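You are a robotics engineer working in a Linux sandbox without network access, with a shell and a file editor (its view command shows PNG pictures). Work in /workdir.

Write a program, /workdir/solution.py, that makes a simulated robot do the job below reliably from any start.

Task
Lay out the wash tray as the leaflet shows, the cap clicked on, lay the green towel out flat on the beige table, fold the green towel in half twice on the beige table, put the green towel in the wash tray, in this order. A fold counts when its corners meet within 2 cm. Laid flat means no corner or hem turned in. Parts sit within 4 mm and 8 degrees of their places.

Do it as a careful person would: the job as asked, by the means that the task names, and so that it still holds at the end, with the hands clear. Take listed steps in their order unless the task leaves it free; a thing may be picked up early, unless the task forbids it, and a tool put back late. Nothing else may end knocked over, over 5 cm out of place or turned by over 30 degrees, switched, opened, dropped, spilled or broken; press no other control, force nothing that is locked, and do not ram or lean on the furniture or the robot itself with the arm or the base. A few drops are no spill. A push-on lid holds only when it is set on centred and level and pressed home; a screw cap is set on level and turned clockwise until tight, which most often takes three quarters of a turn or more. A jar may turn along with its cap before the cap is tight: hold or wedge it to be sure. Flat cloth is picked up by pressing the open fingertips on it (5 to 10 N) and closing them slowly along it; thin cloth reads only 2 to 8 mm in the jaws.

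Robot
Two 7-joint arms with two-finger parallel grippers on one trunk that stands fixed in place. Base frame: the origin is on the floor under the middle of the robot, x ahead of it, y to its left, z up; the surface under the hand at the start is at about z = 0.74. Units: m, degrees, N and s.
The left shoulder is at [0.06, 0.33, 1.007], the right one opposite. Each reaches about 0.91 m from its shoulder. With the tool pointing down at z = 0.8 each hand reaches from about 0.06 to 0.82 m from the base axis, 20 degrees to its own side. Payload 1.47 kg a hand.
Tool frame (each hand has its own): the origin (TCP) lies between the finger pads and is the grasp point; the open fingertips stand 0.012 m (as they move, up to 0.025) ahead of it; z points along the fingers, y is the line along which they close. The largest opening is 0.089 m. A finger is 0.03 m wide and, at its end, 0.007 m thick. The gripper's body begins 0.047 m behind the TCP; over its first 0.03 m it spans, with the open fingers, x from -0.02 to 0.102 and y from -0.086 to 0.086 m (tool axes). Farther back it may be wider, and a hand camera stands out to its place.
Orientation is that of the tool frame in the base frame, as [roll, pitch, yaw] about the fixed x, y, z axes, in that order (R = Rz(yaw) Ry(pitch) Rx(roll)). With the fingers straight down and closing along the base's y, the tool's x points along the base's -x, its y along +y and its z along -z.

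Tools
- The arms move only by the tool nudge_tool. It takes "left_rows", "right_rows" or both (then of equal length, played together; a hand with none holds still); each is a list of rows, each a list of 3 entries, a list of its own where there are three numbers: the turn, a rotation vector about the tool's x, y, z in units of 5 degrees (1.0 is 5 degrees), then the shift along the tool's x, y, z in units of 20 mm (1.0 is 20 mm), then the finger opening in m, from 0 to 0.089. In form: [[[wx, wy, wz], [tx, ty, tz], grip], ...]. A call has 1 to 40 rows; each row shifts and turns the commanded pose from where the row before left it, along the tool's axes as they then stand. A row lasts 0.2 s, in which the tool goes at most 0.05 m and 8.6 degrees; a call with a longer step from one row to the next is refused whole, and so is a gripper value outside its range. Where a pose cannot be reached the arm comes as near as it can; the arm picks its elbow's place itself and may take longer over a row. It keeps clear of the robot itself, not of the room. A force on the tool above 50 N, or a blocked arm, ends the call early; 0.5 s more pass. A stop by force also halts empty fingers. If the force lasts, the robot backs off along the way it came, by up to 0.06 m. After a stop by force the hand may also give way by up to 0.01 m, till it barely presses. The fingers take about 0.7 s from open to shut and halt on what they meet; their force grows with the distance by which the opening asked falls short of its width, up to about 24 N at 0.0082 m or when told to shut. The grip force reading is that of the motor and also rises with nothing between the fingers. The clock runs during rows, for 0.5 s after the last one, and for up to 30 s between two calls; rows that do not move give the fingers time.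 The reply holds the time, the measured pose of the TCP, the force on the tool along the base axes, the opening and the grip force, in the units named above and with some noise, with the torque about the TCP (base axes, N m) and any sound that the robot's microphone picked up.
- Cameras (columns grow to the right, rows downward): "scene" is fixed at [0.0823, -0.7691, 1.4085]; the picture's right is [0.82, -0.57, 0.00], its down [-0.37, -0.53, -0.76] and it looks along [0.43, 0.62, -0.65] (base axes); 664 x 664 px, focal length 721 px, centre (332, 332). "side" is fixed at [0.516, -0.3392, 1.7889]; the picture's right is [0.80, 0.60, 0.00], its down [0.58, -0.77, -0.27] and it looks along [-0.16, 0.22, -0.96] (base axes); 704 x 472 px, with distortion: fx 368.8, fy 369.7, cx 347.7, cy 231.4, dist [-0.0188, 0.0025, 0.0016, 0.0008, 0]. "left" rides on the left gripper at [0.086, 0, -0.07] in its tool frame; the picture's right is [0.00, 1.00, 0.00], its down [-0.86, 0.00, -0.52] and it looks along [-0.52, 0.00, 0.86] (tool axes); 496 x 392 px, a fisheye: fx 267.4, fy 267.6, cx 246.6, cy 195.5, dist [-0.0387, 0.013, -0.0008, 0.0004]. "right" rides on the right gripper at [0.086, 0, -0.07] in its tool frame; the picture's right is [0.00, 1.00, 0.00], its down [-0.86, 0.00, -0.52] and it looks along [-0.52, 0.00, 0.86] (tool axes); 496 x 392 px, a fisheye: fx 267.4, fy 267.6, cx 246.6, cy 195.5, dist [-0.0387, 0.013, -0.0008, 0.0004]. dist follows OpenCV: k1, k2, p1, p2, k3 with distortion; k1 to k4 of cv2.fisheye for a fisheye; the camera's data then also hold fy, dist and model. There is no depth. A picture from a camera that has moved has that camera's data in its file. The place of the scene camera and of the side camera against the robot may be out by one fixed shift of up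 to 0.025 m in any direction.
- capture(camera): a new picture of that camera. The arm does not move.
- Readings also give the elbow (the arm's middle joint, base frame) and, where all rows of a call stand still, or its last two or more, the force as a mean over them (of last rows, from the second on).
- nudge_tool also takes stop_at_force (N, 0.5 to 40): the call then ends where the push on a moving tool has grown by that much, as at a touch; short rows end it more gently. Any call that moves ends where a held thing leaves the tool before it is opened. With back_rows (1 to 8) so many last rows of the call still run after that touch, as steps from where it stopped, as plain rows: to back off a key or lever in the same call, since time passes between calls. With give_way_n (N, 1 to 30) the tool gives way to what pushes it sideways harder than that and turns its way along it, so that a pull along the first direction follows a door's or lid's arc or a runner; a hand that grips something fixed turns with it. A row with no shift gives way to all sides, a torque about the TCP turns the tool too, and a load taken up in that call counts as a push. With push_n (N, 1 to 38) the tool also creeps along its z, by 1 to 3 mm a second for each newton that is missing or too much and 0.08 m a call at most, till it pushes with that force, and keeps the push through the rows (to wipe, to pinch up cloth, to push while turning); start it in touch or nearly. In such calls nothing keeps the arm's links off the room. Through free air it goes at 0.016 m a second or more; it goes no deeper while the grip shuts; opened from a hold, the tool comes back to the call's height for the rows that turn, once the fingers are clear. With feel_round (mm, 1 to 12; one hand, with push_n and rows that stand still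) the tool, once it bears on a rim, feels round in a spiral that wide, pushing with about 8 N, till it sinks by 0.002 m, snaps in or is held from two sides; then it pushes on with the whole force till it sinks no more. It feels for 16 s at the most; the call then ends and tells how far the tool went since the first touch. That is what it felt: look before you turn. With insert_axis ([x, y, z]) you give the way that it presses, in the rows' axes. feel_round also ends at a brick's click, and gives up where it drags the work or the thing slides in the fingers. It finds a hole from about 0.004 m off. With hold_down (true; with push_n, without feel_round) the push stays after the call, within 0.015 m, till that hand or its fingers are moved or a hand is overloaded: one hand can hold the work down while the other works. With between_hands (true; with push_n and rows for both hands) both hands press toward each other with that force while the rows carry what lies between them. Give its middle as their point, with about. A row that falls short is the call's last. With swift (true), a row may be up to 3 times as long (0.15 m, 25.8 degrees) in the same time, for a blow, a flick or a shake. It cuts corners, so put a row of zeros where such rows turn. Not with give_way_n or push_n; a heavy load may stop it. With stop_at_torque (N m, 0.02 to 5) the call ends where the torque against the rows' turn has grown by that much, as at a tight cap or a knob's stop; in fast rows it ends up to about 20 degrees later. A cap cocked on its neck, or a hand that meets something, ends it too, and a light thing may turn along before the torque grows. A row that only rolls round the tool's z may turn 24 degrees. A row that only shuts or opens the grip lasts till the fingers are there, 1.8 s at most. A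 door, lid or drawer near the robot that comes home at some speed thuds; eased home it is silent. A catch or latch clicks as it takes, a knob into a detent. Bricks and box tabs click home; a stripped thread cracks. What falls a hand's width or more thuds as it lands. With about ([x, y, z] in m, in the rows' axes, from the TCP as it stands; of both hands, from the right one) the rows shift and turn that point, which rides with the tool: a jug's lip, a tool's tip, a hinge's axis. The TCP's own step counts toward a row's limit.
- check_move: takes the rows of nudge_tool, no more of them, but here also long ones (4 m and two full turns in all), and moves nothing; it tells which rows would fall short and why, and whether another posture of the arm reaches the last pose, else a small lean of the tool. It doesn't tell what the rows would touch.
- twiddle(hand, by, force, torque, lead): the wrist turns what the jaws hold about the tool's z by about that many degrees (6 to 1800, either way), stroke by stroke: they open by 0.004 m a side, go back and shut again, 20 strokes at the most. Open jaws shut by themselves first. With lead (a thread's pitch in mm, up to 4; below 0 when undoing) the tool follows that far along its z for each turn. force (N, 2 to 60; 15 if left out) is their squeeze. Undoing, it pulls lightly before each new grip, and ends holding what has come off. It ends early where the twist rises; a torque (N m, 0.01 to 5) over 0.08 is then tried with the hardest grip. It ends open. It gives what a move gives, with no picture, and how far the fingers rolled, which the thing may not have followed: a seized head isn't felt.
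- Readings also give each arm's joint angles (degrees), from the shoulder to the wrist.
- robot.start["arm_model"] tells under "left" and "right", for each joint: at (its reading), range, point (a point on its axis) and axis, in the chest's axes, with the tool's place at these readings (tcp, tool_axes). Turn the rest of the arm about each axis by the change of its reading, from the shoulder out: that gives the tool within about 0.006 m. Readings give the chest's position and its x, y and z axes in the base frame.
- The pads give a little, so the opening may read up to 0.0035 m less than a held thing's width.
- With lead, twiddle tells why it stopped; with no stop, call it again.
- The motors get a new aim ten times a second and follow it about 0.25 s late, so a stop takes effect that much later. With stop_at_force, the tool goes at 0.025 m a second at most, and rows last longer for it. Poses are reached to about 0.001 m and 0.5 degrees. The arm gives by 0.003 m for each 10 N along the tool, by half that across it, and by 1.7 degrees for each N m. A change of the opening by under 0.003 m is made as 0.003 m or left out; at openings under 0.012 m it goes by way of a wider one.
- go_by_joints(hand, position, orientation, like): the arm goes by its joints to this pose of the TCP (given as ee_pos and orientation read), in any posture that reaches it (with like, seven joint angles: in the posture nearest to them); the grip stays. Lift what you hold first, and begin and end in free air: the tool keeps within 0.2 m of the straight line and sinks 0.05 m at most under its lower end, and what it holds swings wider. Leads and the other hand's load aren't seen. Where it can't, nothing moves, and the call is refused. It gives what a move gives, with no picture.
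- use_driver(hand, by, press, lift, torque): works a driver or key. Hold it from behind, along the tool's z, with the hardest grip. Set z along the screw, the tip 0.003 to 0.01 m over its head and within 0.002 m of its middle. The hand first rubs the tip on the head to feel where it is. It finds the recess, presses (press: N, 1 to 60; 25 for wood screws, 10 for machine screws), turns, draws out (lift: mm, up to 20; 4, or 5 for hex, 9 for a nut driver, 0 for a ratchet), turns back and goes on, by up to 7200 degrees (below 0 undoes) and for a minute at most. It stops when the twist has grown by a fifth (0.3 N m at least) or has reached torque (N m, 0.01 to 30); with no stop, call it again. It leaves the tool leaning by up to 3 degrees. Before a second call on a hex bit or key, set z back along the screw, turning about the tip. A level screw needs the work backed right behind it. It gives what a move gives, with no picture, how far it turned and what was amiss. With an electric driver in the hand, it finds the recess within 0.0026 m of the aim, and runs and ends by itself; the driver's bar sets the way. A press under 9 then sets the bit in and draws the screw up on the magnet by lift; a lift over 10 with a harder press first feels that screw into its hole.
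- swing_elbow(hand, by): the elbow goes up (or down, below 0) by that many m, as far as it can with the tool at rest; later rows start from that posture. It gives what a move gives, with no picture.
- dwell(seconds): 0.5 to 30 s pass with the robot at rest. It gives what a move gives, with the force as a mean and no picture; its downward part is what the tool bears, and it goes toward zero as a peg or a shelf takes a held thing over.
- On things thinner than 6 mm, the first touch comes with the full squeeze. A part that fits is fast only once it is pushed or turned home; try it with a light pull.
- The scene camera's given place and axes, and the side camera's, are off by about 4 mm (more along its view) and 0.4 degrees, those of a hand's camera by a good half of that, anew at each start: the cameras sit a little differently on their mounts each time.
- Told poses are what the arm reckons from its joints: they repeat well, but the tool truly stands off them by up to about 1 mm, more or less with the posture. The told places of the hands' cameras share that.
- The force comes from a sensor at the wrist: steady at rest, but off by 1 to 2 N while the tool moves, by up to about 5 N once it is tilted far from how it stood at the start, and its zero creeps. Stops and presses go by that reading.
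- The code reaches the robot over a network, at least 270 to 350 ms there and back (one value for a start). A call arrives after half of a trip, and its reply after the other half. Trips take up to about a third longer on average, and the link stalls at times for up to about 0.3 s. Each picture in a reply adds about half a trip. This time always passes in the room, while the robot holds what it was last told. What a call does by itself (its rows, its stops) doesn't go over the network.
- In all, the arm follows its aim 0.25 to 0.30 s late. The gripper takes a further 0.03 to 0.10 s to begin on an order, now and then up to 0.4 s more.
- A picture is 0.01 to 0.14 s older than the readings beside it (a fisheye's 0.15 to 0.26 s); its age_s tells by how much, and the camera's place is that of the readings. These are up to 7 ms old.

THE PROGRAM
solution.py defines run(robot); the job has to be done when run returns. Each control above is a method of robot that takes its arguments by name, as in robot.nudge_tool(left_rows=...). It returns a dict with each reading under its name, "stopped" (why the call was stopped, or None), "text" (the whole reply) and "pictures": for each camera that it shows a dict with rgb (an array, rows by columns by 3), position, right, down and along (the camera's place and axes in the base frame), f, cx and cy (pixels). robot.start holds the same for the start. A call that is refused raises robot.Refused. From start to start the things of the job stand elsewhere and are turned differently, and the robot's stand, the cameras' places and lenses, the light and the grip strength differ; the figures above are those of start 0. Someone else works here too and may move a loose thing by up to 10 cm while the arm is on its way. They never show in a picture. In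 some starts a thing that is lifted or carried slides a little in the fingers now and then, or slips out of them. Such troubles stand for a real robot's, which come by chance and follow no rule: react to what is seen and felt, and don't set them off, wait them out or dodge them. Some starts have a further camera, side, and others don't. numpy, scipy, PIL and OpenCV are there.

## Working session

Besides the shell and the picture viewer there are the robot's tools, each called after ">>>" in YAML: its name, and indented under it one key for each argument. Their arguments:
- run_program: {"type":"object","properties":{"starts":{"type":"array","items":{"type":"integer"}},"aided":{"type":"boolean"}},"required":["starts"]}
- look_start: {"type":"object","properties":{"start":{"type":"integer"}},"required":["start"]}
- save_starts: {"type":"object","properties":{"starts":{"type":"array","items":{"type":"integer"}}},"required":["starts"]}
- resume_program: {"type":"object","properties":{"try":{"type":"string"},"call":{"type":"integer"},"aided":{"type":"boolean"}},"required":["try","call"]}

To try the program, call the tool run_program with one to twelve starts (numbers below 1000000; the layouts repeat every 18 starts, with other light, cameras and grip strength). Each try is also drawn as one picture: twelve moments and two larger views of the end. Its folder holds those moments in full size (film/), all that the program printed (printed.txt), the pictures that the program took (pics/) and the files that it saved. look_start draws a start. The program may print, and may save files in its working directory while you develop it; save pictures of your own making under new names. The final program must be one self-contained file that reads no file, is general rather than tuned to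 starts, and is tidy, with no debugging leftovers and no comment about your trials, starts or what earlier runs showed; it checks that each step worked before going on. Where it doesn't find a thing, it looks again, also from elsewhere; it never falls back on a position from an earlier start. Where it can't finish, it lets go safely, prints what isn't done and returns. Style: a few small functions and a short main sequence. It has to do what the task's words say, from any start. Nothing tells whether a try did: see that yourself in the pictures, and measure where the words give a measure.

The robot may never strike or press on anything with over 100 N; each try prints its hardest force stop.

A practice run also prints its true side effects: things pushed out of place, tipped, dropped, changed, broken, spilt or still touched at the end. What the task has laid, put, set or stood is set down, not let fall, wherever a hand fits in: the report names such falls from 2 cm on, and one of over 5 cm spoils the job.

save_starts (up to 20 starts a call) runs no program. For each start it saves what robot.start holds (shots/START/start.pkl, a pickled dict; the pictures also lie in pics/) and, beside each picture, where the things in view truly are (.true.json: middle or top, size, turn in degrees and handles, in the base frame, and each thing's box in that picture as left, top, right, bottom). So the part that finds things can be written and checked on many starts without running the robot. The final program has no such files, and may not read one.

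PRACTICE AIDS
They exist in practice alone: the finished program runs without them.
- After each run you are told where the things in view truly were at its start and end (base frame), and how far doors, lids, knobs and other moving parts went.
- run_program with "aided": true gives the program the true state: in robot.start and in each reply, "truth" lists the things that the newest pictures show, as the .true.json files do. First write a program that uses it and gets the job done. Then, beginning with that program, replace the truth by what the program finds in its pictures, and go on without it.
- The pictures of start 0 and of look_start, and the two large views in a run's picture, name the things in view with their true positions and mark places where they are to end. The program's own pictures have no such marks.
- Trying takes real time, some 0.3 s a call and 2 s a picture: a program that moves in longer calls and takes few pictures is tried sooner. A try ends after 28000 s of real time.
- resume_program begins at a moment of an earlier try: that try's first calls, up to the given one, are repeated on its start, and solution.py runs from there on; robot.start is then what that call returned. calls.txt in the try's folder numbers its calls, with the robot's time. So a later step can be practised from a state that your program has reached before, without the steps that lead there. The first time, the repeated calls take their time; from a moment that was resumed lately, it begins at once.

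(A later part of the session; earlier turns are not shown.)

```bash
cd /workdir; cat src/outline.py src/towel.py; cat keys.py tw.py eb.py
```

```text
# ---------------------------------------------------------------- the towel in pictures

SHORT, LONG = 0.270, 0.397
CELL = 0.002


class Tip:
    """A corner of the towel's outline: its place, the ways of its two sides, and the bearing it points at."""

    def __init__(self, ring, index):
        self.end, self.sides, anchors = ring[index], [], []
        for way in (1, -1):
            points = ring[(index + way * np.arange(6, 28)) % len(ring)]
            side = np.linalg.svd(points - points.mean(0))[2][0]
            self.sides.append(side * np.sign(side @ (points.mean(0) - self.end)))
            anchors.append(points.mean(0))
        self.angle = np.degrees(np.arccos(np.clip(self.sides[0] @ self.sides[1], -1, 1)))
        self.out = bearing(-self.sides[0] - self.sides[1])
        meeting = anchors[0] + self.sides[0] * np.linalg.lstsq(np.c_[self.sides[0], -self.sides[1]], anchors[1] - anchors[0], rcond=None)[0][0]
        self.blunt = np.linalg.norm(meeting - self.end)
        self.place = meeting if self.blunt < 0.007 else self.end

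    def inside(self, depth):
        return self.end - depth * np.clip(90 / self.angle, 0.9, 1.15) * heading(self.out)

    def aim(self, other):
        """How many degrees its nearer side points past another tip."""
        return min(abs(wrap(bearing(other.place - self.place) - bearing(side))) for side in self.sides)


class Outline:
    """The towel's outline in a view, laid onto the table round the origin."""

    def __init__(self, view, origin, height=0.004):
        self.grid = np.moveaxis(np.mgrid[-0.26:0.32:CELL, -0.2:0.68:CELL], 0, -1) + origin
        pixels = view.pixels(np.dstack([self.grid, np.full(self.grid.shape[:2], TABLE + height)]))
        green, white = (np.uint8(sample(view.mask(name), pixels) > 0.5) for name in ("green", "white"))
        green = cv2.morphologyEx(green, cv2.MORPH_OPEN, np.ones((3, 3)))
        self.stripe = white & cv2.dilate(green, np.ones((17, 17)))
        mask = cv2.morphologyEx(green | self.stripe, cv2.MORPH_CLOSE, np.ones((5, 5)))
        contours = cv2.findContours(mask, cv2.RETR_EXTERNAL, cv2.CHAIN_APPROX_NONE)[0]
        contour = max(contours, key=cv2.contourArea, default=np.zeros((1, 1, 2), np.int32))
        self.mask = cv2.drawContours(np.zeros_like(mask), [contour], 0, 1, -1)
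        self.area, self.tips = self.mask.sum() * CELL ** 2, []
        if self.area > 0.003:
            self.centre = self.grid[self.mask > 0].mean(0)
            self.shade = sample(view.tint[..., 2], pixels)
            self.find_tips(self.grid[contour[:, 0, 1], contour[:, 0, 0]])

    def find_tips(self, points):
        points = ndimage.gaussian_filter1d(points, 1.0, axis=0, mode="wrap")
        run = np.r_[0, np.cumsum(np.linalg.norm(np.diff(points, axis=0), axis=1))]
        self.ring = ring = np.stack([np.interp(np.arange(0, run[-1], CELL), run, c) for c in points.T], 1)
        before, after = ring - np.roll(ring, 14, 0), np.roll(ring, -14, 0) - ring
        bend = wrap(bearing(after.T) - bearing(before.T))
        bend *= np.sign(bend.sum())
        peaks = np.flatnonzero((bend > 40) & (bend == ndimage.maximum_filter1d(bend, 31, mode="wrap")))
        self.tips = [Tip(ring, index) for index in peaks]

    def creases(self):
        """How strongly light and shade vary on the cloth; a flat towel is even."""
        plain = cv2.erode(self.mask & ~cv2.dilate(self.stripe, np.ones((5, 5))), np.ones((5, 5))).astype(np.float32)
        fine, coarse = (cv2.GaussianBlur(self.shade * plain, (0, 0), size) / (cv2.GaussianBlur(plain, (0, 0), size) + 1e-6) for size in (1.5, 8))
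        return np.abs(fine - coarse) * plain

    def stripe_slant(self):
        """1 if the stripe runs from near right to far left, -1 if the other way."""
        points = self.grid[(self.stripe & self.mask) > 0]
        return -1 if len(points) > 30 and np.cov(points.T)[0, 1] < 0 else 1

    def long_edges(self):
        """Pairs of tips that look like the ends of a long edge lying on top, where the stripe ends midway, each with its doubt."""
        pairs, stripe = [], self.grid[(self.stripe & self.mask) > 0]
        for a, b in itertools.combinations(self.tips, 2):
            length = np.linalg.norm(a.place - b.place)
            doubts = sorted(abs(p.angle - 90) / 20 + p.aim(q) / 12 + p.blunt / 0.01 for p, q in ((a, b), (b, a)))
            aside = 0.0
            if len(stripe) > 30:
                offsets = stripe - (a.place + b.place) / 2
                over = np.percentile(offsets @ heading(bearing(a.place - b.place) + 90), [2, 98])
                aside = max(np.linalg.norm(offsets, axis=1).min(), min(-over[0], over[1]) - 0.01)
            if 0.32 < length < 0.425 and doubts[0] < 3.5 and max(a.angle, b.angle) < 120 and aside < 0.045:
                pairs.append((abs(length - LONG) / 0.04 + doubts[0] + 0.3 * doubts[1] + aside / 0.02, a, b))
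        return sorted(pairs, key=lambda pair: pair[0])

    def corners(self, depth, length):
        """The corners {hand: (near, far)} if the outline is about a rectangle of that size across the robot, else None."""
        if len(self.tips) < 4:
            return None
        corners = {hand: [max(self.tips, key=lambda tip: tip.place @ [way, SIDE[hand]]) for way in (-1, 1)] for hand in SIDE}
        misses = [far.place - near.place - [depth, 0] for near, far in corners.values()]
        misses += [(left.place - right.place - [0, length])[::-1] for left, right in zip(corners["left"], corners["right"])]
        return corners if np.all(np.abs(misses) < [0.03, 0.06]) else None


# ---------------------------------------------------------------- handling the towel

PLY = 0.0065


def across(tip, first, keep=np.zeros(2)):
    """Ways to pinch across a tip: a cost, the yaw and ever wider pinches. The finger toward keep stays put."""
    for skew, flip in itertools.product((0, 35, -35), (0, 180)):
        yaw = tip.out + skew + flip
        shift = 0.012 * heading(yaw + 90) * np.sign(heading(yaw + 90) @ keep)
        sizes = ((0.02, 0.04), (0.029, 0.052), (0.038, 0.068))[first:]
        yield abs(skew), yaw, [(tip.inside(depth), down(yaw), gap, shift) for depth, gap in sizes]


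def along(hand, edge, out, layers, inward=np.zeros(2)):
    """Ways to pinch along a hem: the outer finger, held lower, sweeps all layers against the inner one."""
    margin, gaps = (0.005 if layers > 1 else 0.0), np.array([0.04, 0.054]) + 0.006 * layers + TUNE.get("gap%d" % layers, 0)
    yaws = sorted(bearing(out) + np.array([90, -90]), key=lambda yaw: -heading(yaw) @ [-1, SIDE[hand]])
    for inset, yaw in itertools.product((0, 0.01, 0.02, 0.03), yaws):
        axes = down(yaw, -TUNE.get("tilt%d" % layers, 3 * layers), bearing(out))
        spot = edge + inset * inward + margin * out - 0.025 * axes[:2, 2]
        yield 1500 * inset, yaw, [(spot - out * gap / 2, axes, gap, out * (0.003 - gap / 2)) for gap in gaps]


def abreast(middle, line, width, height, yaws):
    """Waypoint with the hands a width apart on a line, the left one leaning clear of its neighbours; the yaws count from that line."""
    return {hand: (at(middle + SIDE[hand] * width / 2 * heading(line), height), down(yaw + line, 13 * (hand == "left"), line), None)
            for hand, yaw in yaws.items()}


def poses_of(hand, waypoints):
    return [point[hand][:2] for point in waypoints]


class Towel:
    """Spreads the towel on the free strip of table to the left of the tray."""

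    def __init__(self, bench, things=()):
        self.bench, self.origin, self.pinched, self.last = bench, bench.tray[:2], {}, []
        self.near, self.middle = max(self.origin[0] - 0.15, 0.29), self.origin[1] + 0.376
        x, y = (bench.clutter[:, :2] - self.origin).T
        rim = [bench.in_tray(x, y, DECK) for x in np.arange(-0.153, 0.154, 0.004) for y in (-0.142, 0.145)]
        self.tree = cKDTree(np.vstack([bench.clutter[(x > 0.21) | (y > 0.606)], rim, *things]))

    def see(self, hand="right", y=0.0, height=0.34):
        bench = self.bench
        bench.travel(hand, at([self.near + 0.09, self.middle + y], height), down(180, 17, 0), OPEN)
        return Outline(bench.look(hand), self.origin)

    def clear_way(self, hand, poses, gap):
        """The room that a hand has along some poses, or -1 if the arm cannot follow them."""
        roll = None
        for place, axes in poses:
            joints = self.bench.model[hand].solve(place, axes, margin=5.0)
            if joints is None or roll is not None and abs(joints[6] - roll) > 130:
                return -1.0
            roll = joints[6]
        return room(self.tree, poses, gap)

    def choose(self, hand, ways, path):
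        """The cheapest of some ways to pinch after which the hand can follow path(yaw, spot), or None."""
        best = None
        for cost, yaw, pinches in ways:
            if best and best[0] <= cost:
                break
            spot, axes, gap, shift = pinches[0]
            free = self.clear_way(hand, [(at(spot, 0.03), axes)] + path(yaw, spot + shift), gap)
            cost += 8000 * max(0.012 - free, 0)
            if free > 0 and (best is None or cost < best[0]):
                best = cost, yaw, pinches
        return best

    def holds(self, hands):
        return all(self.bench.gap(hand) > 0.0015 and self.bench.grip[hand] < 0.001 for hand in hands)

    def pinch(self, hand, pinches):
        """Presses the open fingertips on the cloth and closes them along it, till they hold it."""
        bench = self.bench
        for spot, axes, gap, shift in pinches:
            if not bench.travel(hand, at(spot, 0.06), axes, gap):
                break
            bench.move(hand, at(spot, 0.015), stop_at_force=5)
            bench.move(hand, bench.place(hand) + np.r_[0.85 * shift, 0], grip=0.009, least=int(gap / 0.007), push_n=7)
            bench.follow([{hand: (bench.place(hand) + np.r_[0.15 * shift, 0.002], None, 0.004)}, {hand: (None, None, 0.0)}])
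            self.pinched[hand] = gap, np.r_[shift, 0] @ axes[:, 1]
            note("pinch", hand, gap, bench.gap(hand), bench.now[hand + "_grasp_force"], bench.place(hand)[2] - TABLE)
            if self.holds([hand]):
                return True
        return False

    def release(self, hands):
        """Opens the hands the way they closed, which draws the pleats out again, and lifts them."""
        bench = self.bench
        ends = {hand: bench.place(hand) - self.pinched[hand][1] * bench.axes(hand)[:, 1] * [1, 1, 0] for hand in hands}
        self.last = [end[:2] for end in ends.values()]
        bench.follow([{hand: (end, None, self.pinched[hand][0]) for hand, end in ends.items()}], least=6)
        bench.follow([{hand: (at(end, height), None, None) for hand, end in ends.items()} for height in (0.09, 0.27)], speed=0.22)

    def put_down(self):
        """Lays down whatever a hand still holds and lets go."""
        bench = self.bench
        holding = [hand for hand in SIDE if self.holds([hand])]
        for hand in set(SIDE) - set(holding):
            bench.move(hand, grip=0.04)
            bench.park(hand)
        if len(holding) == 1:
            hand = holding[0]
            height = bench.place(hand)[2] - TABLE
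            goal = [self.near + 0.14, self.middle + SIDE[hand] * 0.1] if height > 0.06 else bench.place(hand)
            bench.follow([{hand: (at(goal, level), None, None)} for level in (height, min(height, 0.05))])
        elif holding:
            bench.follow([{hand: (at(bench.place(hand), 0.05), None, None) for hand in holding}])
        if holding:
            self.release(holding)

    def lift_path(self, ends, way, yaws):
        """Waypoints that lift both hands from their ends and square them up over where the lay begins."""
        middle, between = (ends["left"] + ends["right"])[:2] / 2, (ends["left"] - ends["right"])[:2]
        top, line, width = np.array([self.near + 0.135 - 0.11 * way, self.middle]), bearing(between), np.linalg.norm(between)
        return [abreast(middle + share * (top - middle), line + share * wrap(90 - line), width, height, yaws)
                for share, height in ((0, 0.13), (0.33, 0.23), (0.67, 0.29), (1, 0.32))]

    def lay_path(self, way, width, hang, yaws):
        """Waypoints that draw the towel out on the table as it hangs so far down, away from the robot if way is 1."""
        return [abreast(np.array([self.near + 0.135 + way * (run - 0.17), self.middle]), 90, width, height, yaws)
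                for run, height in ((0, hang + 0.05), (0.06, hang + 0.005), (0.17, hang - 0.10), (hang - 0.005, 0.068), (hang + 0.02, 0.04), (hang + 0.04, 0.03))]

    def stretch(self):
        """Draws the hands apart till the cloth between them is taut; gives their distance."""
        bench = self.bench
        for _ in range(3):
            middle = (bench.place("left") + bench.place("right")) / 2
            bench.follow([{hand: (middle + [0, SIDE[hand] * 0.23, 0], None, None) for hand in SIDE}], speed=0.025, stop_at_force=2.5)
            bench.now = bench.robot.dwell(seconds=0.5)
            width = np.linalg.norm(bench.place("left") - bench.place("right"))
            if (bench.force("right") - bench.force("left"))[1] > 2 or width > 0.45:
                break
        note("span", width)
        return width

    def shake(self, width):
        bench = self.bench
        middle = (bench.place("left") + bench.place("right")) / 2
        bench.follow([{hand: (middle + [x, SIDE[hand] * width / 2, 0], None, None) for hand in SIDE}
                      for x in (0, 0.045, 0.045, -0.045, -0.045, 0.045, 0.045, -0.045, -0.045, 0, 0, 0, 0, 0)], speed=0.5, swift=True)
        note("span shaken")

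    def lay(self, way, hang, yaws):
        """Lifts the towel by both hands, pulls it taut and draws it out on the table."""
        bench = self.bench
        if bench.follow(self.lift_path({hand: bench.place(hand) for hand in SIDE}, way, yaws), speed=0.16) and self.holds(SIDE):
            width = min(self.stretch() - 0.005, 0.39)
            if TUNE.get("shake") and hang > 0.21 and self.holds(SIDE):
                self.shake(width - 0.005)
            path = self.lay_path(way, width, hang, yaws)
            if self.holds(SIDE) and bench.follow(path[:1]) and bench.follow(path[1:], speed=TUNE.get("lay", 0.2)):
                return self.release(list(SIDE))
        self.put_down()

    def edge_ways(self, hand, tip, other, out):
        """Ways to take a tip at the end of an edge: along the hem if it is a square corner, else across it."""
        inward = unit(other.place - tip.place)
        if not (60 < tip.angle < 115 and tip.aim(other) < 25 and tip.blunt < 0.012):
            return across(tip, int(tip.angle > 60), inward)
        hem, side = sorted(tip.sides, key=lambda side: -side @ inward)
        return along(hand, tip.place + hem * (0.02 + 0.035 * max(side @ inward, 0)), out, 1, hem)

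    def lay_by(self, outline, pair):
        """Lays the towel out by two tips, keeping its face up; False if the hands cannot do that."""
        plans = []
        for tips in (dict(zip(SIDE, pair)), dict(zip(SIDE, pair[::-1]))):
            ends = {hand: tip.end for hand, tip in tips.items()}
            line = bearing(ends["left"] - ends["right"])
            way = np.sign((outline.centre - ends["left"]) @ heading(line + 90))
            if abs(wrap(90 - line)) < 100:
                grips = {hand: self.choose(hand, self.edge_ways(hand, tips[hand], tips[OTHER[hand]], way * heading(line - 90)),
                                           lambda yaw, _: poses_of(hand, self.lift_path(ends, way, {hand: yaw - line})[1::2]
                                                                + self.lay_path(way, 0.35, 0.23, {hand: yaw - line}))) for hand in SIDE}
                if all(grips.values()):
                    plans.append((grips["left"][0] + grips["right"][0] + abs(wrap(90 - line)), way, line, grips))
        note("lay_by", [tip.end - self.origin for tip in pair], [plan[:3] for plan in plans])
        if not plans:
            return False
        _, way, line, grips = min(plans, key=lambda plan: plan[0])
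        if all(self.pinch(hand, grips[hand][2]) for hand in ("right", "left")):
            self.lay(way, 0.23, {hand: grips[hand][1] - line for hand in SIDE})
        else:
            self.put_down()
        return True

    def trail_path(self, hand, tip, yaw):
        """Poses that lift a pinched tip till the towel hangs free, and trail it out toward the hand's own side."""
        side, x = SIDE[hand], self.near + 0.04
        spin = wrap(side * 90 - tip.out)
        start, end = np.array([x, self.middle - side * 0.15]), np.array([x, self.middle + side * 0.19])
        return [(at(place, height), down(yaw + share * spin, lean, -side * 90)) for place, height, share, lean in (
            (tip.end, 0.15, 0, 0), (0.7 * tip.end + 0.3 * start, 0.27, 0.33, 0), (0.4 * tip.end + 0.6 * start, 0.36, 0.67, 20),
            (start, 0.44, 1, 38), (start, 0.52, 1, 48), ((start + end) / 2, 0.35, 1, 24), (end, 0.2, 1, 0))]

    def open_out(self, outline):
        """Trails the towel out by a tip, takes its tail, which is a corner, and lays it out between the two."""
        bench = self.bench
        for tip, hand in itertools.product(sorted(outline.tips, key=lambda tip: tip.angle + 80 * self.was_held(tip)), SIDE):
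            grip = self.choose(hand, across(tip, int(tip.angle > 80)), lambda yaw, _: self.trail_path(hand, tip, yaw))
            if grip:
                break
        else:
            raise Failed("the towel is out of reach")
        other, held = OTHER[hand], self.trail_path(hand, tip, grip[1])
        note("open_out", hand, tip.end - self.origin, tip.angle, grip[:2])
        bench.park(other)
        if self.pinch(hand, grip[2]) and bench.follow([{hand: (*pose, None)} for pose in held], speed=0.16):
            trail = self.see(other, SIDE[other] * 0.15, 0.25)
            tail = min(trail.tips, key=lambda tip: SIDE[hand] * tip.end[1], default=None)
            note("tail", tail and (tail.end - self.origin, tail.angle, tail.out, trail.stripe_slant()))
            if tail and np.linalg.norm(tail.end - held[-1][0][:2]) > 0.25:
                spin, way = np.clip(wrap(SIDE[other] * 90 - tail.out), -45, 45), SIDE[hand] * trail.stripe_slant()
                take = self.choose(other, across(tail, int(tail.angle > 60)),
                                   lambda yaw, _: poses_of(other, self.lay_path(way, 0.39, 0.2, {other: yaw + spin - 90})))
                if take and self.pinch(other, take[2]):
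                    return self.lay(way, 0.2, {hand: grip[1] + wrap(SIDE[hand] * 90 - tip.out) - 90, other: take[1] + spin - 90})
        self.put_down()

    def was_held(self, tip):
        return any(np.linalg.norm(tip.end - old) < 0.07 for old in self.last)

    def flat(self, outline):
        corners = outline.corners(SHORT, LONG)
        return bool(corners) and outline.area > 0.96 * SHORT * LONG and outline.creases().max() < 0.1 \
            and all(tip.blunt < 0.009 and 62 < tip.angle < 108 for pair in corners.values() for tip in pair)

    def spread(self):
        bench, best, stalls = self.bench, 0.0, 0
        for _ in range(20):
            bench.park("left")
            outline = self.see()
            report(self, "spread", outline)
            if not outline.tips:
                raise Failed("the towel was not found")
            if self.flat(outline):
                return outline
            stalls, best = (stalls + 1) * (outline.area < best + 0.003), max(best, outline.area)
            pairs = outline.long_edges() if stalls < 2 + 2 * (outline.area > 0.85 * SHORT * LONG) else []
            pairs.sort(key=lambda pair: pair[0] + (2 if stalls else -1) * all(map(self.was_held, pair[1:])))
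            if not any(self.lay_by(outline, pair[1:]) for pair in pairs):
                best = 0.0
                self.open_out(outline)
        raise Failed("the towel is not laid out flat")

    def fold_path(self, edge, target, start, layers, yaw):
        """Poses that carry a pinch near an edge up over the crease and down to its mirror image near the target."""
        out = unit(edge - target)
        end = start + target - edge + out * (2 * (edge - start) @ out - TUNE.get("over%d" % layers, 0.007 * layers))
        return [(at(start + share * (end - start), 0.025 + 2 * PLY * layers * share + rise * np.linalg.norm(end - start) / 2), down(yaw))
                for share, rise in TUNE.get("arc", ((0.03, 0.25), (0.17, 0.55), (0.35, 0.78), (0.5, 0.85), (0.65, 0.68), (0.8, 0.38), (0.92, 0.12), (1, 0)))]

    def fold(self, jobs, layers):
        """Takes each hand's point of a hem over to its point of the opposite hem."""
        bench, out = self.bench, unit(sum(edge - target for edge, target in jobs.values()))
        middle = np.mean([edge for edge, _ in jobs.values()], 0)
        grips = {hand: self.choose(hand, along(hand, edge, out, layers, unit(middle - edge)),
                                   lambda yaw, spot: self.fold_path(edge, target, spot, layers, yaw)) for hand, (edge, target) in jobs.items()}
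        note("fold", {hand: grip and grip[:2] for hand, grip in grips.items()})
        if not all(grips.values()) or not all(self.pinch(hand, grips[hand][2]) for hand in jobs):
            return self.put_down()
        paths = {hand: self.fold_path(*jobs[hand], (bench.place(hand) + 0.025 * bench.axes(hand)[:, 2])[:2], layers, grips[hand][1]) for hand in jobs}
        ends = {hand: path[-1][0][:2] for hand, path in paths.items()}
        tell(self, "PINCHED")
        for k0, k1 in ((0, 2), (2, 4), (4, 6), (6, 8)):
            bench.follow([{hand: (*paths[hand][k], None) for hand in jobs} for k in range(k0, k1)], speed=0.1)
            tell(self, "ARC")
        bench.look(list(jobs)[0])
        height = 0.025 + 2 * PLY * layers
        for shift, rise, gap in ((0.012, 0, 0.052), (0.028, 0, 0.022), (0.028, 0.05, 0.022)):
            bench.follow([{hand: (at(ends[hand] - shift * out, height + rise), None, gap) for hand in jobs}], least=3)
            tell(self, "OPEN")

    def stow(self, ends):
        """Takes the folded towel by its crease and draws it over the rim into the tray's bay."""
        bench, out = self.bench, unit(ends["right"] - ends["left"])
        spin, carry = wrap(bench.tray[3] - 90 - bearing(out)), TUNE.get("carry", 0.10)

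        def path(yaw, _=None):
            return [(at(ends["right"] - 0.05 * out, 0.06), down(yaw))] + [
                (bench.in_tray(-0.05, y, height), down(yaw + spin)) for y, height in ((0.27, carry), (0.08, carry), (0.02, 0.08), (-0.03, 0.04))]

        grip = self.choose("right", along("right", ends["right"], out, 4), path)
        note("stow", grip and grip[:2])
        if grip and self.pinch("right", grip[2]):
            tell(self, "PINCHED")
            poses = path(grip[1])
            bench.follow([{"right": (*pose, None)} for pose in poses[:3]], speed=0.12)
            tell(self, "HANGS"); snap(bench)
            bench.follow([{"right": (*pose, None)} for pose in poses[3:]], speed=0.1)
            tell(self, "LANDED"); bench.look("right")
            bench.move("right", bench.place("right") + TUNE.get("lift", 0.0) * UP)
            self.release(["right"])


KEYS = {0: [(0.0823), (-0.7691), (1.4085)], 1: [(0.7561), (-0.5328), (1.5982)], 2: [(0.3236), (-0.8773), (1.3614)], 3: [(0.1512), (-0.9924), (1.7441)], 4: [(0.3854), (-0.8519), (1.458)], 5: [(0.3608), (-0.5203), (1.5927)], 6: [(0.2262), (-0.8044), (1.3596)], 7: [(0.3192), (-0.5481), (1.5656)], 8: [(0.7875), (-0.5426), (1.6078)], 9: [(0.7312), (0.4014), (1.6242)], 10: [(0.0099), (-1.1473), (1.5356)], 11: [(0.2475), (-0.8066), (1.3952)], 12: [(0.6412), (-0.5255), (1.6247)], 13: [(0.7429), (0.4683), (1.5563)], 14: [(0.7045), (-0.6753), (1.5554)], 15: [(0.1566), (-0.7134), (1.4708)], 16: [(0.7076), (-0.6352), (1.5873)], 17: [(0.1496), (-0.6983), (1.4085)]}

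def corners(b):
    return np.array(b.robot.truth['green towel']['own_corners'])

def snap(b):
    b.robot.capture(camera='scene')

def tf(b, P):
    return (np.asarray(P)[..., :2] - b.tray[:2]) @ turn(UP, b.tray[3])[:2, :2]

def mm(x):
    return (np.asarray(x) * 1000).round().astype(int).tolist()

def report(t, tag, o=None):
    b = t.bench
    if 'green towel' not in b.robot.truth: 
        return print('RESULT', tag, o and ('area %.2f' % (o.area / SHORT / LONG), o.tips and 'crease %.2f' % o.creases().max(), [(mm(p.place - t.origin), int(p.angle), int(p.blunt * 1000)) for p in o.tips]))
    C = corners(b); T = b.robot.truth['green towel']
    print('RESULT', tag, 'real %d' % (time.time() - _T0), mm(C[:, :2] - t.origin), 'z', mm(C[:, 2] - TABLE), 'd01,12,23,30,02,13', [int(np.linalg.norm(C[i] - C[j]) * 1000) for i, j in ((0, 1), (1, 2), (2, 3), (3, 0), (0, 2), (1, 3))], mm(T['top_z'] - TABLE), T['lies_open'])
    if o and o.tips: print('   SEEN area %.2f crease %.2f' % (o.area / SHORT / LONG, o.creases().max()), [(mm(p.place - t.origin), int(p.angle), int(p.blunt * 1000)) for p in o.tips])

def clear_parts(b):
    spots = [(0.3, 0.76), (0.3, 0.64), (0.3, 0.52)]
    snap(b)
    for name, w, seat in (('white soap dish', 0.058, (0.085, 0.02, 90)), ('pink soap', 0.044, (0.085, 0.024, 90)), ('orange hand scrubber', 0.032, (-0.008, 0.018, 0)), ('white push cap', 0.033, (-0.09, 0.008, 0))):
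        t = b.robot.truth.get(name)
        if not t: continue
        if tf(b, t['centre'])[0] > 0.23: continue
        b.clutter = b.clutter[np.linalg.norm(b.clutter[:, :2] - t['centre'][:2], axis=1) > 0.065]
        yaw = t['yaw'] + 90 * (name[0] == 'o'); hand = 'right' if tf(b, t['centre'])[1] < 0.42 else 'left'
        yaw = wrap(yaw + 140, 180) - 140 if hand == 'right' else wrap(yaw - 90, 180) + 90
        b.park(OTHER[hand]); b.travel(hand, at(t['centre'], 0.034), down(yaw), w + 0.02); b.move(hand, grip=w - 0.012, least=4)
        g, gy = (b.in_tray(0.1055, seat[0], seat[1] + 0.04), -90 if seat[2] else -180) if hand == 'right' else (b.in_tray(*spots.pop(0), 0.037), yaw)
        via = [(b.in_tray(0.27, 0.5, 0.07), None, None)] if hand == 'left' else []
        b.follow([{hand: p} for p in [(at(t['centre'], 0.09), None, None), *via, (g + 0.04 * UP, down(gy), None), (g, None, None)]], speed=0.2)
        b.move(hand, grip=w + 0.012, least=2)

TUNE = {}
def tell(t, tag):
    b = t.bench
    if 'green towel' in b.robot.truth: print('  ', tag, mm(corners(b) - at(t.origin, 0)), 'top', mm(b.robot.truth['green towel']['top_z'] - TABLE), {h[0]: mm(b.place(h) - at(t.origin, 0)) for h in SIDE if b.place(h)[2] < 1.05})

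LOW = ((0.03, 0.25), (0.17, 0.45), (0.35, 0.55), (0.5, 0.55), (0.65, 0.45), (0.8, 0.3), (0.92, 0.12), (1, 0))
HIGHER = ((0.03, 0.3), (0.17, 0.68), (0.35, 0.9), (0.5, 0.97), (0.65, 0.8), (0.8, 0.5), (0.92, 0.22), (1, 0))
VARIANTS = {0: dict(shake=1, arc=LOW), 2: dict(tilt4=8, lay=0.13), 3: dict(shake=1, tilt4=15, gap4=-0.01, arc=HIGHER), 4: dict(lift=0.012, arc=LOW),
            12: dict(carry=0.13, gap4=0.008, lift=0.006, arc=HIGHER), 17: dict(shake=1, lay=0.13, lift=0.012, gap4=-0.01)}
def run(robot):
    import traceback
    try:
        key = min(KEYS, key=lambda k: np.linalg.norm(np.array(KEYS[k]) - robot.start['pictures']['scene']['position']))
        TUNE.update(VARIANTS[key]); print(key, VARIANTS[key])
        b = Bench(Spy(robot)); b.measure_tray(); print('tray', b.tray, b.mount['right'] * 1000)
        clear_parts(b); t = Towel(b)
        flat = t.flat
        def enough(o):
            if time.time() - _T0 > 1550 and b.robot.truth['green towel']['lies_open'] < 0.9: raise Failed('time')
            print('FLAT', flat(o))
            return flat(o) or time.time() - _T0 > 1300 and b.robot.truth['green towel']['lies_open'] >= 0.92
        t.flat = enough
        o = t.spread()
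        K = o.corners(SHORT, LONG); near, far = ({h: K[h][k].place for h in SIDE} for k in (0, 1))
        ey = unit(far['left'] + near['left'] - far['right'] - near['right'])
        t.fold({h: (far[h] - SIDE[h] * 0.02 * ey, near[h] - SIDE[h] * 0.02 * ey) for h in ('right', 'left')}, 1)
        b.park('left'); o = t.see(); report(t, 'fold1', o)
        K = o.corners(SHORT / 2, LONG); ends = {h: 0.55 * K[h][0].place + 0.45 * K[h][1].place for h in SIDE}
        b.park('right')
        t.fold({'left': (ends['right'], ends['left'])}, 2)
        b.park('left'); o = t.see(); report(t, 'fold2', o)
        K = o.corners(SHORT / 2, LONG / 2); ends = {h: 0.5 * K[h][0].place + 0.5 * K[h][1].place for h in SIDE}
        t.stow(ends); b.look('right'); snap(b); report(t, 'stowed')
    except Exception:
        print(traceback.format_exc())
```

```bash
cd /workdir; cat lib.py fake.py smoke.sh t8.py lg.sh o3.py mv.py tl.py m.py; ls runs
```

```text
note=print
import pickle, glob, sys, json, time
for f in ['head','motion','cam','shapes','room','parts','outline']: exec(open(f'/workdir/src/{f}.py').read())
np.set_printoptions(precision=4, suppress=True, linewidth=200)
def load(run,n):
    r=pickle.load(open(glob.glob(f'/workdir/runs/{run}/cap{n:03d}.pkl')[0],'rb')); return r
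def view(r): return View(list(r['pictures'].values())[0])
def ortho(v,x0,x1,y0,y1,h,res):
    xs=np.arange(x1,x0,-res); ys=np.arange(y1,y0,-res)
    P=np.stack([*np.meshgrid(xs,ys,indexing='ij'),np.full((len(xs),len(ys)),TABLE+h)],-1)
    px=v.pixels(P).astype(np.float32)
    return cv2.remap(np.ascontiguousarray(v.rgb[:,:,::-1]),px[...,0],px[...,1],cv2.INTER_CUBIC)
def tile(ims,cols,out):
    H=max(i.shape[0] for i in ims); W=max(i.shape[1] for i in ims)
    ims=[np.pad(i,((0,H-i.shape[0]),(0,W-i.shape[1]),(0,0))) for i in ims]
    while len(ims)%cols: ims.append(ims[0]*0)
    cv2.imwrite(out,np.vstack([np.hstack(ims[i:i+cols]) for i in range(0,len(ims),cols)]))
PAL=np.array([(140,170,180),(255,255,255),(120,120,120),(0,0,0),(30,70,120),(0,160,0),(200,160,255),(160,0,200),(0,120,255),(0,230,230),(255,0,0)],np.uint8)
def labimg(v): return (PAL[v.labels]*(0.5+0.5*v.clear[...,None])).astype(np.uint8)
TRUE={'white soap dish':DISH,'pink soap':SOAP,'orange hand scrubber':SCRUBBER,'yellow lotion bottle':BOTTLE,'white push cap':CAP}
import re
def caps(run): return sorted(int(f[-7:-4]) for f in glob.glob(f'/workdir/runs/{run}/cap*.pkl'))
def hmap(pts):
    H=np.zeros((90,150)); i=np.round((pts[:,0]-0.15)/0.01).astype(int); j=np.round((pts[:,1]+0.7)/0.01).astype(int)
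    np.maximum.at(H,(i,j),pts[:,2]-TABLE)
    return cv2.resize(cv2.applyColorMap((H[::-1,::-1]/0.27*255).astype(np.uint8),cv2.COLORMAP_TURBO),None,fx=3.3,fy=3.3,interpolation=cv2.INTER_NEAREST)

_B={}
def vw(run,n,mount=np.zeros(6)):
    r=load(run,n); h=list(r['pictures'])[0]; s=int(run.split('start')[1].split('_')[0])
    if (run,h) not in _B:
        import os
        f=f'/workdir/runs/{run}/start.pkl'
        st=pickle.load(open(f if os.path.exists(f) else f'/workdir/shots/{s}/start.pkl','rb')); _B[run,h]=View(st['pictures'][h]).beige
    v=View(r['pictures'][h],mount,_B[run,h]); v.hand=h; v.truth={t['name']:t for t in r.get('truth') or []}; v.n=n
    return v

class FakeRobot:
    Refused=Exception
    def __init__(s,n): s.start=pickle.load(open(f'/workdir/shots/{n}/start.pkl','rb'))

def runinfo(run):
    L=open(f'/workdir/runs/{run}/log.txt').read().split('\n'); tr=[l for l in L if l.startswith('tray')]
    n=[float(x) for x in re.findall(r'-?\d+\.?\d*(?:e-?\d+)?',tr[0])]
    return np.array(n[:2]), np.array(n[4:10])/1000
def towel_img(v,o,origin,res=0.0015,x0=-0.22,x1=0.26,y0=0.08,y1=0.66,text=''):
    im=ortho(v,origin[0]+x0,origin[0]+x1,origin[1]+y0,origin[1]+y1,0.004,res)
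    px=lambda p:(int(round((origin[1]+y1-p[1])/res)),int(round((origin[0]+x1-p[0])/res)))
    if 'green towel' in v.truth:
        for i,c in enumerate(v.truth['green towel']['own_corners']): cv2.circle(im,px(c),2,(0,0,255),-1); cv2.putText(im,str(i),px(c),0,0.4,(0,0,255),1)
    if o is not None:
        for t in o.tips: cv2.line(im,px(t.place),px(t.place+0.02*heading(t.out)),(255,255,0),1); cv2.putText(im,'%d'%t.angle,px(t.place+0.025*heading(t.out)),0,0.35,(255,255,0),1)
        for _,a,b in o.long_edges()[:1]: cv2.line(im,px(a.place),px(b.place),(255,0,255),1)
    cv2.putText(im,text,(3,12),0,0.4,(0,255,255),1)
    return im
def result_caps(run):
    L=open(f'/workdir/runs/{run}/log.txt').read().split('\n'); out=[]; n=None
    for l in L:
        m=re.match(r'  #(\d+) capture (left|right)',l)
        if m: n=int(m.group(1))
        if l.startswith('RESULT'): out.append(n)
    return out
"""smoke test: kinematic stand-in that replays stored pictures. fake.py start run:n run:n ..."""
import sys, pickle, glob, os, numpy as np
from scipy.spatial.transform import Rotation as R
class Fake:
    class Refused(Exception): pass
    def __init__(s, start, pics):
        s.start = pickle.load(open(start, 'rb')); s.pics = pics; s.r = {k: v for k, v in s.start.items() if k not in ('pictures', 'truth')}; s.r.update(text='', stopped=None); s.truth = s.start.get('truth')
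    def out(s): s.r['t'] += 1; return dict(s.r, truth=s.truth)
    def capture(s, camera):
        if camera == 'scene': return dict(pictures={'scene': s.start['pictures']['scene']}, truth=s.truth, text='')
        p = pickle.load(open(s.pics.pop(0) if len(s.pics) > 1 else s.pics[0], 'rb')); s.truth = p.get('truth') or s.truth
        return dict(p, pictures={camera: list(p['pictures'].values())[0]}, text='')
    def dwell(s, seconds): return s.out()
    def go_by_joints(s, hand, position, orientation, like):
        s.r[hand + '_ee_pos'] = position; s.r[hand + '_orientation'] = orientation; return s.out()
    def nudge_tool(s, **k):
        for h in ('left', 'right'):
            p = np.array(s.r[h + '_ee_pos']); A = R.from_euler('xyz', s.r[h + '_orientation'], degrees=True).as_matrix()
            assert len(k.get(h + '_rows', [])) <= 40
            for w, t, g in k.get(h + '_rows', []):
                assert np.linalg.norm(w) * 5 <= 8.6 and np.linalg.norm(t) * .02 <= 0.05 * (1 + 2 * k.get("swift", 0)), (w, t)
                p = p + A @ np.array(t) * .02; A = A @ R.from_rotvec(np.array(w) * 5, degrees=True).as_matrix(); s.r[h + '_finger_gap'] = max(g, 0.005)
            p[2] = max(p[2], 0.767)
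            s.r[h + '_ee_pos'] = p.round(4).tolist(); s.r[h + '_orientation'] = R.from_matrix(A).as_euler('xyz', degrees=True).tolist()
        return s.out()
if __name__ == '__main__':
    pics = []
    for a in sys.argv[2:]:
        run, n = a.split(':'); fs = sorted(glob.glob(f'/workdir/runs/{run}/cap*.pkl'))
        pics += fs[:int(n[1:])] if n[0] == '<' else [f'/workdir/runs/{run}/cap{int(n):03d}.pkl']
    os.makedirs('/tmp/fk', exist_ok=True); os.chdir('/tmp/fk'); g = {}
    exec(compile(open('/workdir/solution.py').read(), 'solution.py', 'exec'), g); g['run'](Fake(f'/workdir/runs/{sys.argv[1]}/start.pkl', pics))
#!/bin/bash
r=$1; shift
timeout 500 python3 fake.py $r "$r:<9" $(for p in $*; do echo $r:$p; done); grep -v '^  #\|TRUE\|ARC\|OPEN\|SEEN\|RESULT\|^pinch' /tmp/fk/log.txt | sed 's/np.float64//g; s/array//g; s/  */ /g; s/\(\.[0-9][0-9][0-9]\)[0-9]*/\1/g' | cut -c1-160 | tail -${N:-14}
exec(open('lib.py').read())
ims=[]
for run in sys.argv[1:]:
    V=[vw(run,n) for n in caps(run)[:9]]
    L=[t for v in V for t in v.truth.values() if t['name']=='wash tray leaflet']
    P=obstacles(V); im=hmap(P)
    if L:
        L=L[0]; pose=np.r_[L['centre'][:2],0,L['yaw']+90]
        S=posed(np.array([[-.0965+.145*u,y,.265*u] for u in np.linspace(.04,1,8) for y in np.linspace(-.21,.21,8)]),pose)
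        d=cKDTree(P).query(S)[0].reshape(8,8); print(run,'left edge',(d[:,-1]*1000).astype(int),'top',(d[-1]*1000).astype(int))
    cv2.putText(im,run,(3,12),0,0.4,(0,255,255),1); ims.append(im)
tile(ims,4,'v/c.png')
#!/bin/bash
# lg.sh run [from] [to]
sed 's/np.float64//g; s/array//g; s/  */ /g; s/\[ /[/g; s/ q\[[^]]*\]//g' runs/$1/log.txt | sed -n "${2:-1},${3:-9999}p" | cut -c1-${W:-230}
exec(open('lib.py').read())
# o3.py cols res run[:k0:k1]...
ims=[]
for a in sys.argv[3:]:
    run,*k=a.split(':'); origin,mount=runinfo(run)
    for n in result_caps(run)[slice(*[int(x) if x else None for x in k]) if k else slice(None)]:
        v=vw(run,n); v.remount(mount if v.hand=='right' else np.zeros(6)); t0=time.time(); o=Outline(v,origin)
        T=v.truth.get('green towel',{})
        ims.append(towel_img(v,o,origin,float(sys.argv[2]),text='%s #%d a%.2f c%.2f z%d'%(run[-7:],n,o.area/SHORT/LONG,o.creases().max() if o.tips else 0,(T.get('top_z',TABLE)-TABLE)*1000)))
tile(ims,int(sys.argv[1]),'v/a.png')
exec(open('lib.py').read())
for run in sys.argv[1:]:
    seen={}; print('==',run); origin,_=runinfo(run)
    for n in caps(run):
        for t in load(run,n).get('truth') or []:
            if 'centre' not in t or 'towel' in t['name']: continue
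            c=np.array(t['centre']); L=seen.setdefault(t['name'],[])
            d=[np.linalg.norm(c-p) for p in L]
            if L and min(d)>0.003 and (min(d)<0.05 or not any(k in t['name'] for k in('fridge','funnel','peg'))): print(n,t['name'],((L[int(np.argmin(d))][:2]-origin)*1000).round(),'->',((c[:2]-origin)*1000).round(),t.get('tilt'))
            if not L or min(d)>0.003:
                if L and 'fridge' in t['name'] and n>20: print('  new',n,t['name'],((c[:2]-origin)*1000).round(),c[2])
                L.append(c)
import re,sys,numpy as np
for run in sys.argv[1:]:
    L=open(f'runs/{run}/log.txt').read().split('\n'); print('==',run)
    o=[float(x) for x in re.findall(r'-?\d+\.?\d*',[l for l in L if l.startswith('tray')][0])[:2]]
    def tr(i):
        t=[x for x in L[:i] if 'TRUE towel' in x][-1]; return ((np.array(eval(t[t.index('[['):t.index(']]')+2]))-[*o,.74])*1000).round().astype(int).tolist()
    for i,l in enumerate(L):
        if l.startswith('open_out'): print('open',re.sub(r'np.float64|\s+|(?<=\.\d{3})\d+',' ',l)[8:60], tr(i))
        if l.startswith('pinch'): print('    ',l[:34], tr(i))
        if l.startswith('tail'): print('   tail',re.sub(r'np.float64|array|\s+|(?<=\.\d{3})\d+','',l)[4:], tr(i))
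import cv2,numpy as np,sys
# m.py out cols height files...
out=sys.argv[1]; cols=int(sys.argv[2]); H=int(sys.argv[3]); ims=[]
for f in sys.argv[4:]:
    im=cv2.imread(f)
    if im.shape[:2]==(392,496): im=im[::-1,::-1]
    im=cv2.resize(im,None,fx=H/im.shape[0],fy=H/im.shape[0],interpolation=cv2.INTER_AREA if H<im.shape[0] else cv2.INTER_CUBIC)
    cv2.putText(im,f.split('/')[-1][:-4],(5,18),0,0.55,(0,255,255),1); ims.append(im)
rows=[np.hstack(ims[i:i+cols]) for i in range(0,len(ims),cols)]
W=max(r.shape[1] for r in rows)
cv2.imwrite(out,np.vstack([np.pad(r,((0,0),(0,W-r.shape[1]),(0,0))) for r in rows]))
002_start0
003_start0
004_start2
004_start3
004_start7
005_start1
005_start13
005_start16
006_start0
006_start10
006_start12
006_start15
006_start17
006_start3
006_start4
006_start7
007_start0
007_start10
007_start12
007_start3
007_start4
007_start7
008_start1
008_start2
008_start4
008_start5
008_start6
008_start7
009_start0
009_start1
009_start11
009_start3
009_start8
009_start9
010_start3
011_start11
012_start11
013_start0
013_start12
013_start17
013_start2
013_start3
013_start4
014_start0
014_start12
014_start17
014_start2
014_start3
014_start4
015_start11
016_start0
016_start12
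016_start17
016_start2
016_start3
016_start4
017_start0
017_start12
017_start17
017_start2
017_start3
017_start4
```

```bash
cd /workdir; python3 m.py v/m.png 2 520 start0/pics/000_scene.png start0/pics/000_side.png; ls runs/009_start0 | head -80; ls runs/009_start0/pics | head -20
```

```text
calls.txt
cap004.pkl
cap006.pkl
cap008.pkl
cap010.pkl
cap012.pkl
cap014.pkl
cap017.pkl
cap021.pkl
cap025.pkl
cap029.pkl
cap031.pkl
cap036.pkl
cap038.pkl
cap047.pkl
cap051.pkl
cap055.pkl
cap057.pkl
cap067.pkl
cap069.pkl
cap074.pkl
cap076.pkl
cap084.pkl
cap088.pkl
cap092.pkl
cap094.pkl
cap100.pkl
cap102.pkl
cap104.pkl
cap109.pkl
cap111.pkl
cap119.pkl
cap123.pkl
cap128.pkl
cap130.pkl
cap143.pkl
cap145.pkl
cap150.pkl
cap152.pkl
cap161.pkl
cap165.pkl
cap169.pkl
cap171.pkl
cap176.pkl
cap178.pkl
cap186.pkl
cap190.pkl
cap194.pkl
cap196.pkl
cap208.pkl
cap212.pkl
cap220.pkl
cap224.pkl
cap232.pkl
cap237.pkl
cap239.pkl
cap241.pkl
cap243.pkl
cap245.pkl
cap247.pkl
cap250.pkl
cap252.pkl
cap257.pkl
cap259.pkl
cap267.pkl
cap269.pkl
cap274.pkl
cap276.pkl
cap284.pkl
cap286.pkl
cap291.pkl
cap293.pkl
cap301.pkl
cap303.pkl
cap308.pkl
cap310.pkl
cap318.pkl
cap320.pkl
cap325.pkl
cap327.pkl
000_left.json
000_left.png
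000_right.json
000_right.png
000_scene.json
000_scene.png
000_side.json
000_side.png
005_left.json
005_left.png
007_left.json
007_left.png
010_left.json
010_left.png
013_right.json
013_right.png
016_right.json
016_right.png
019_right.json
019_right.png
```

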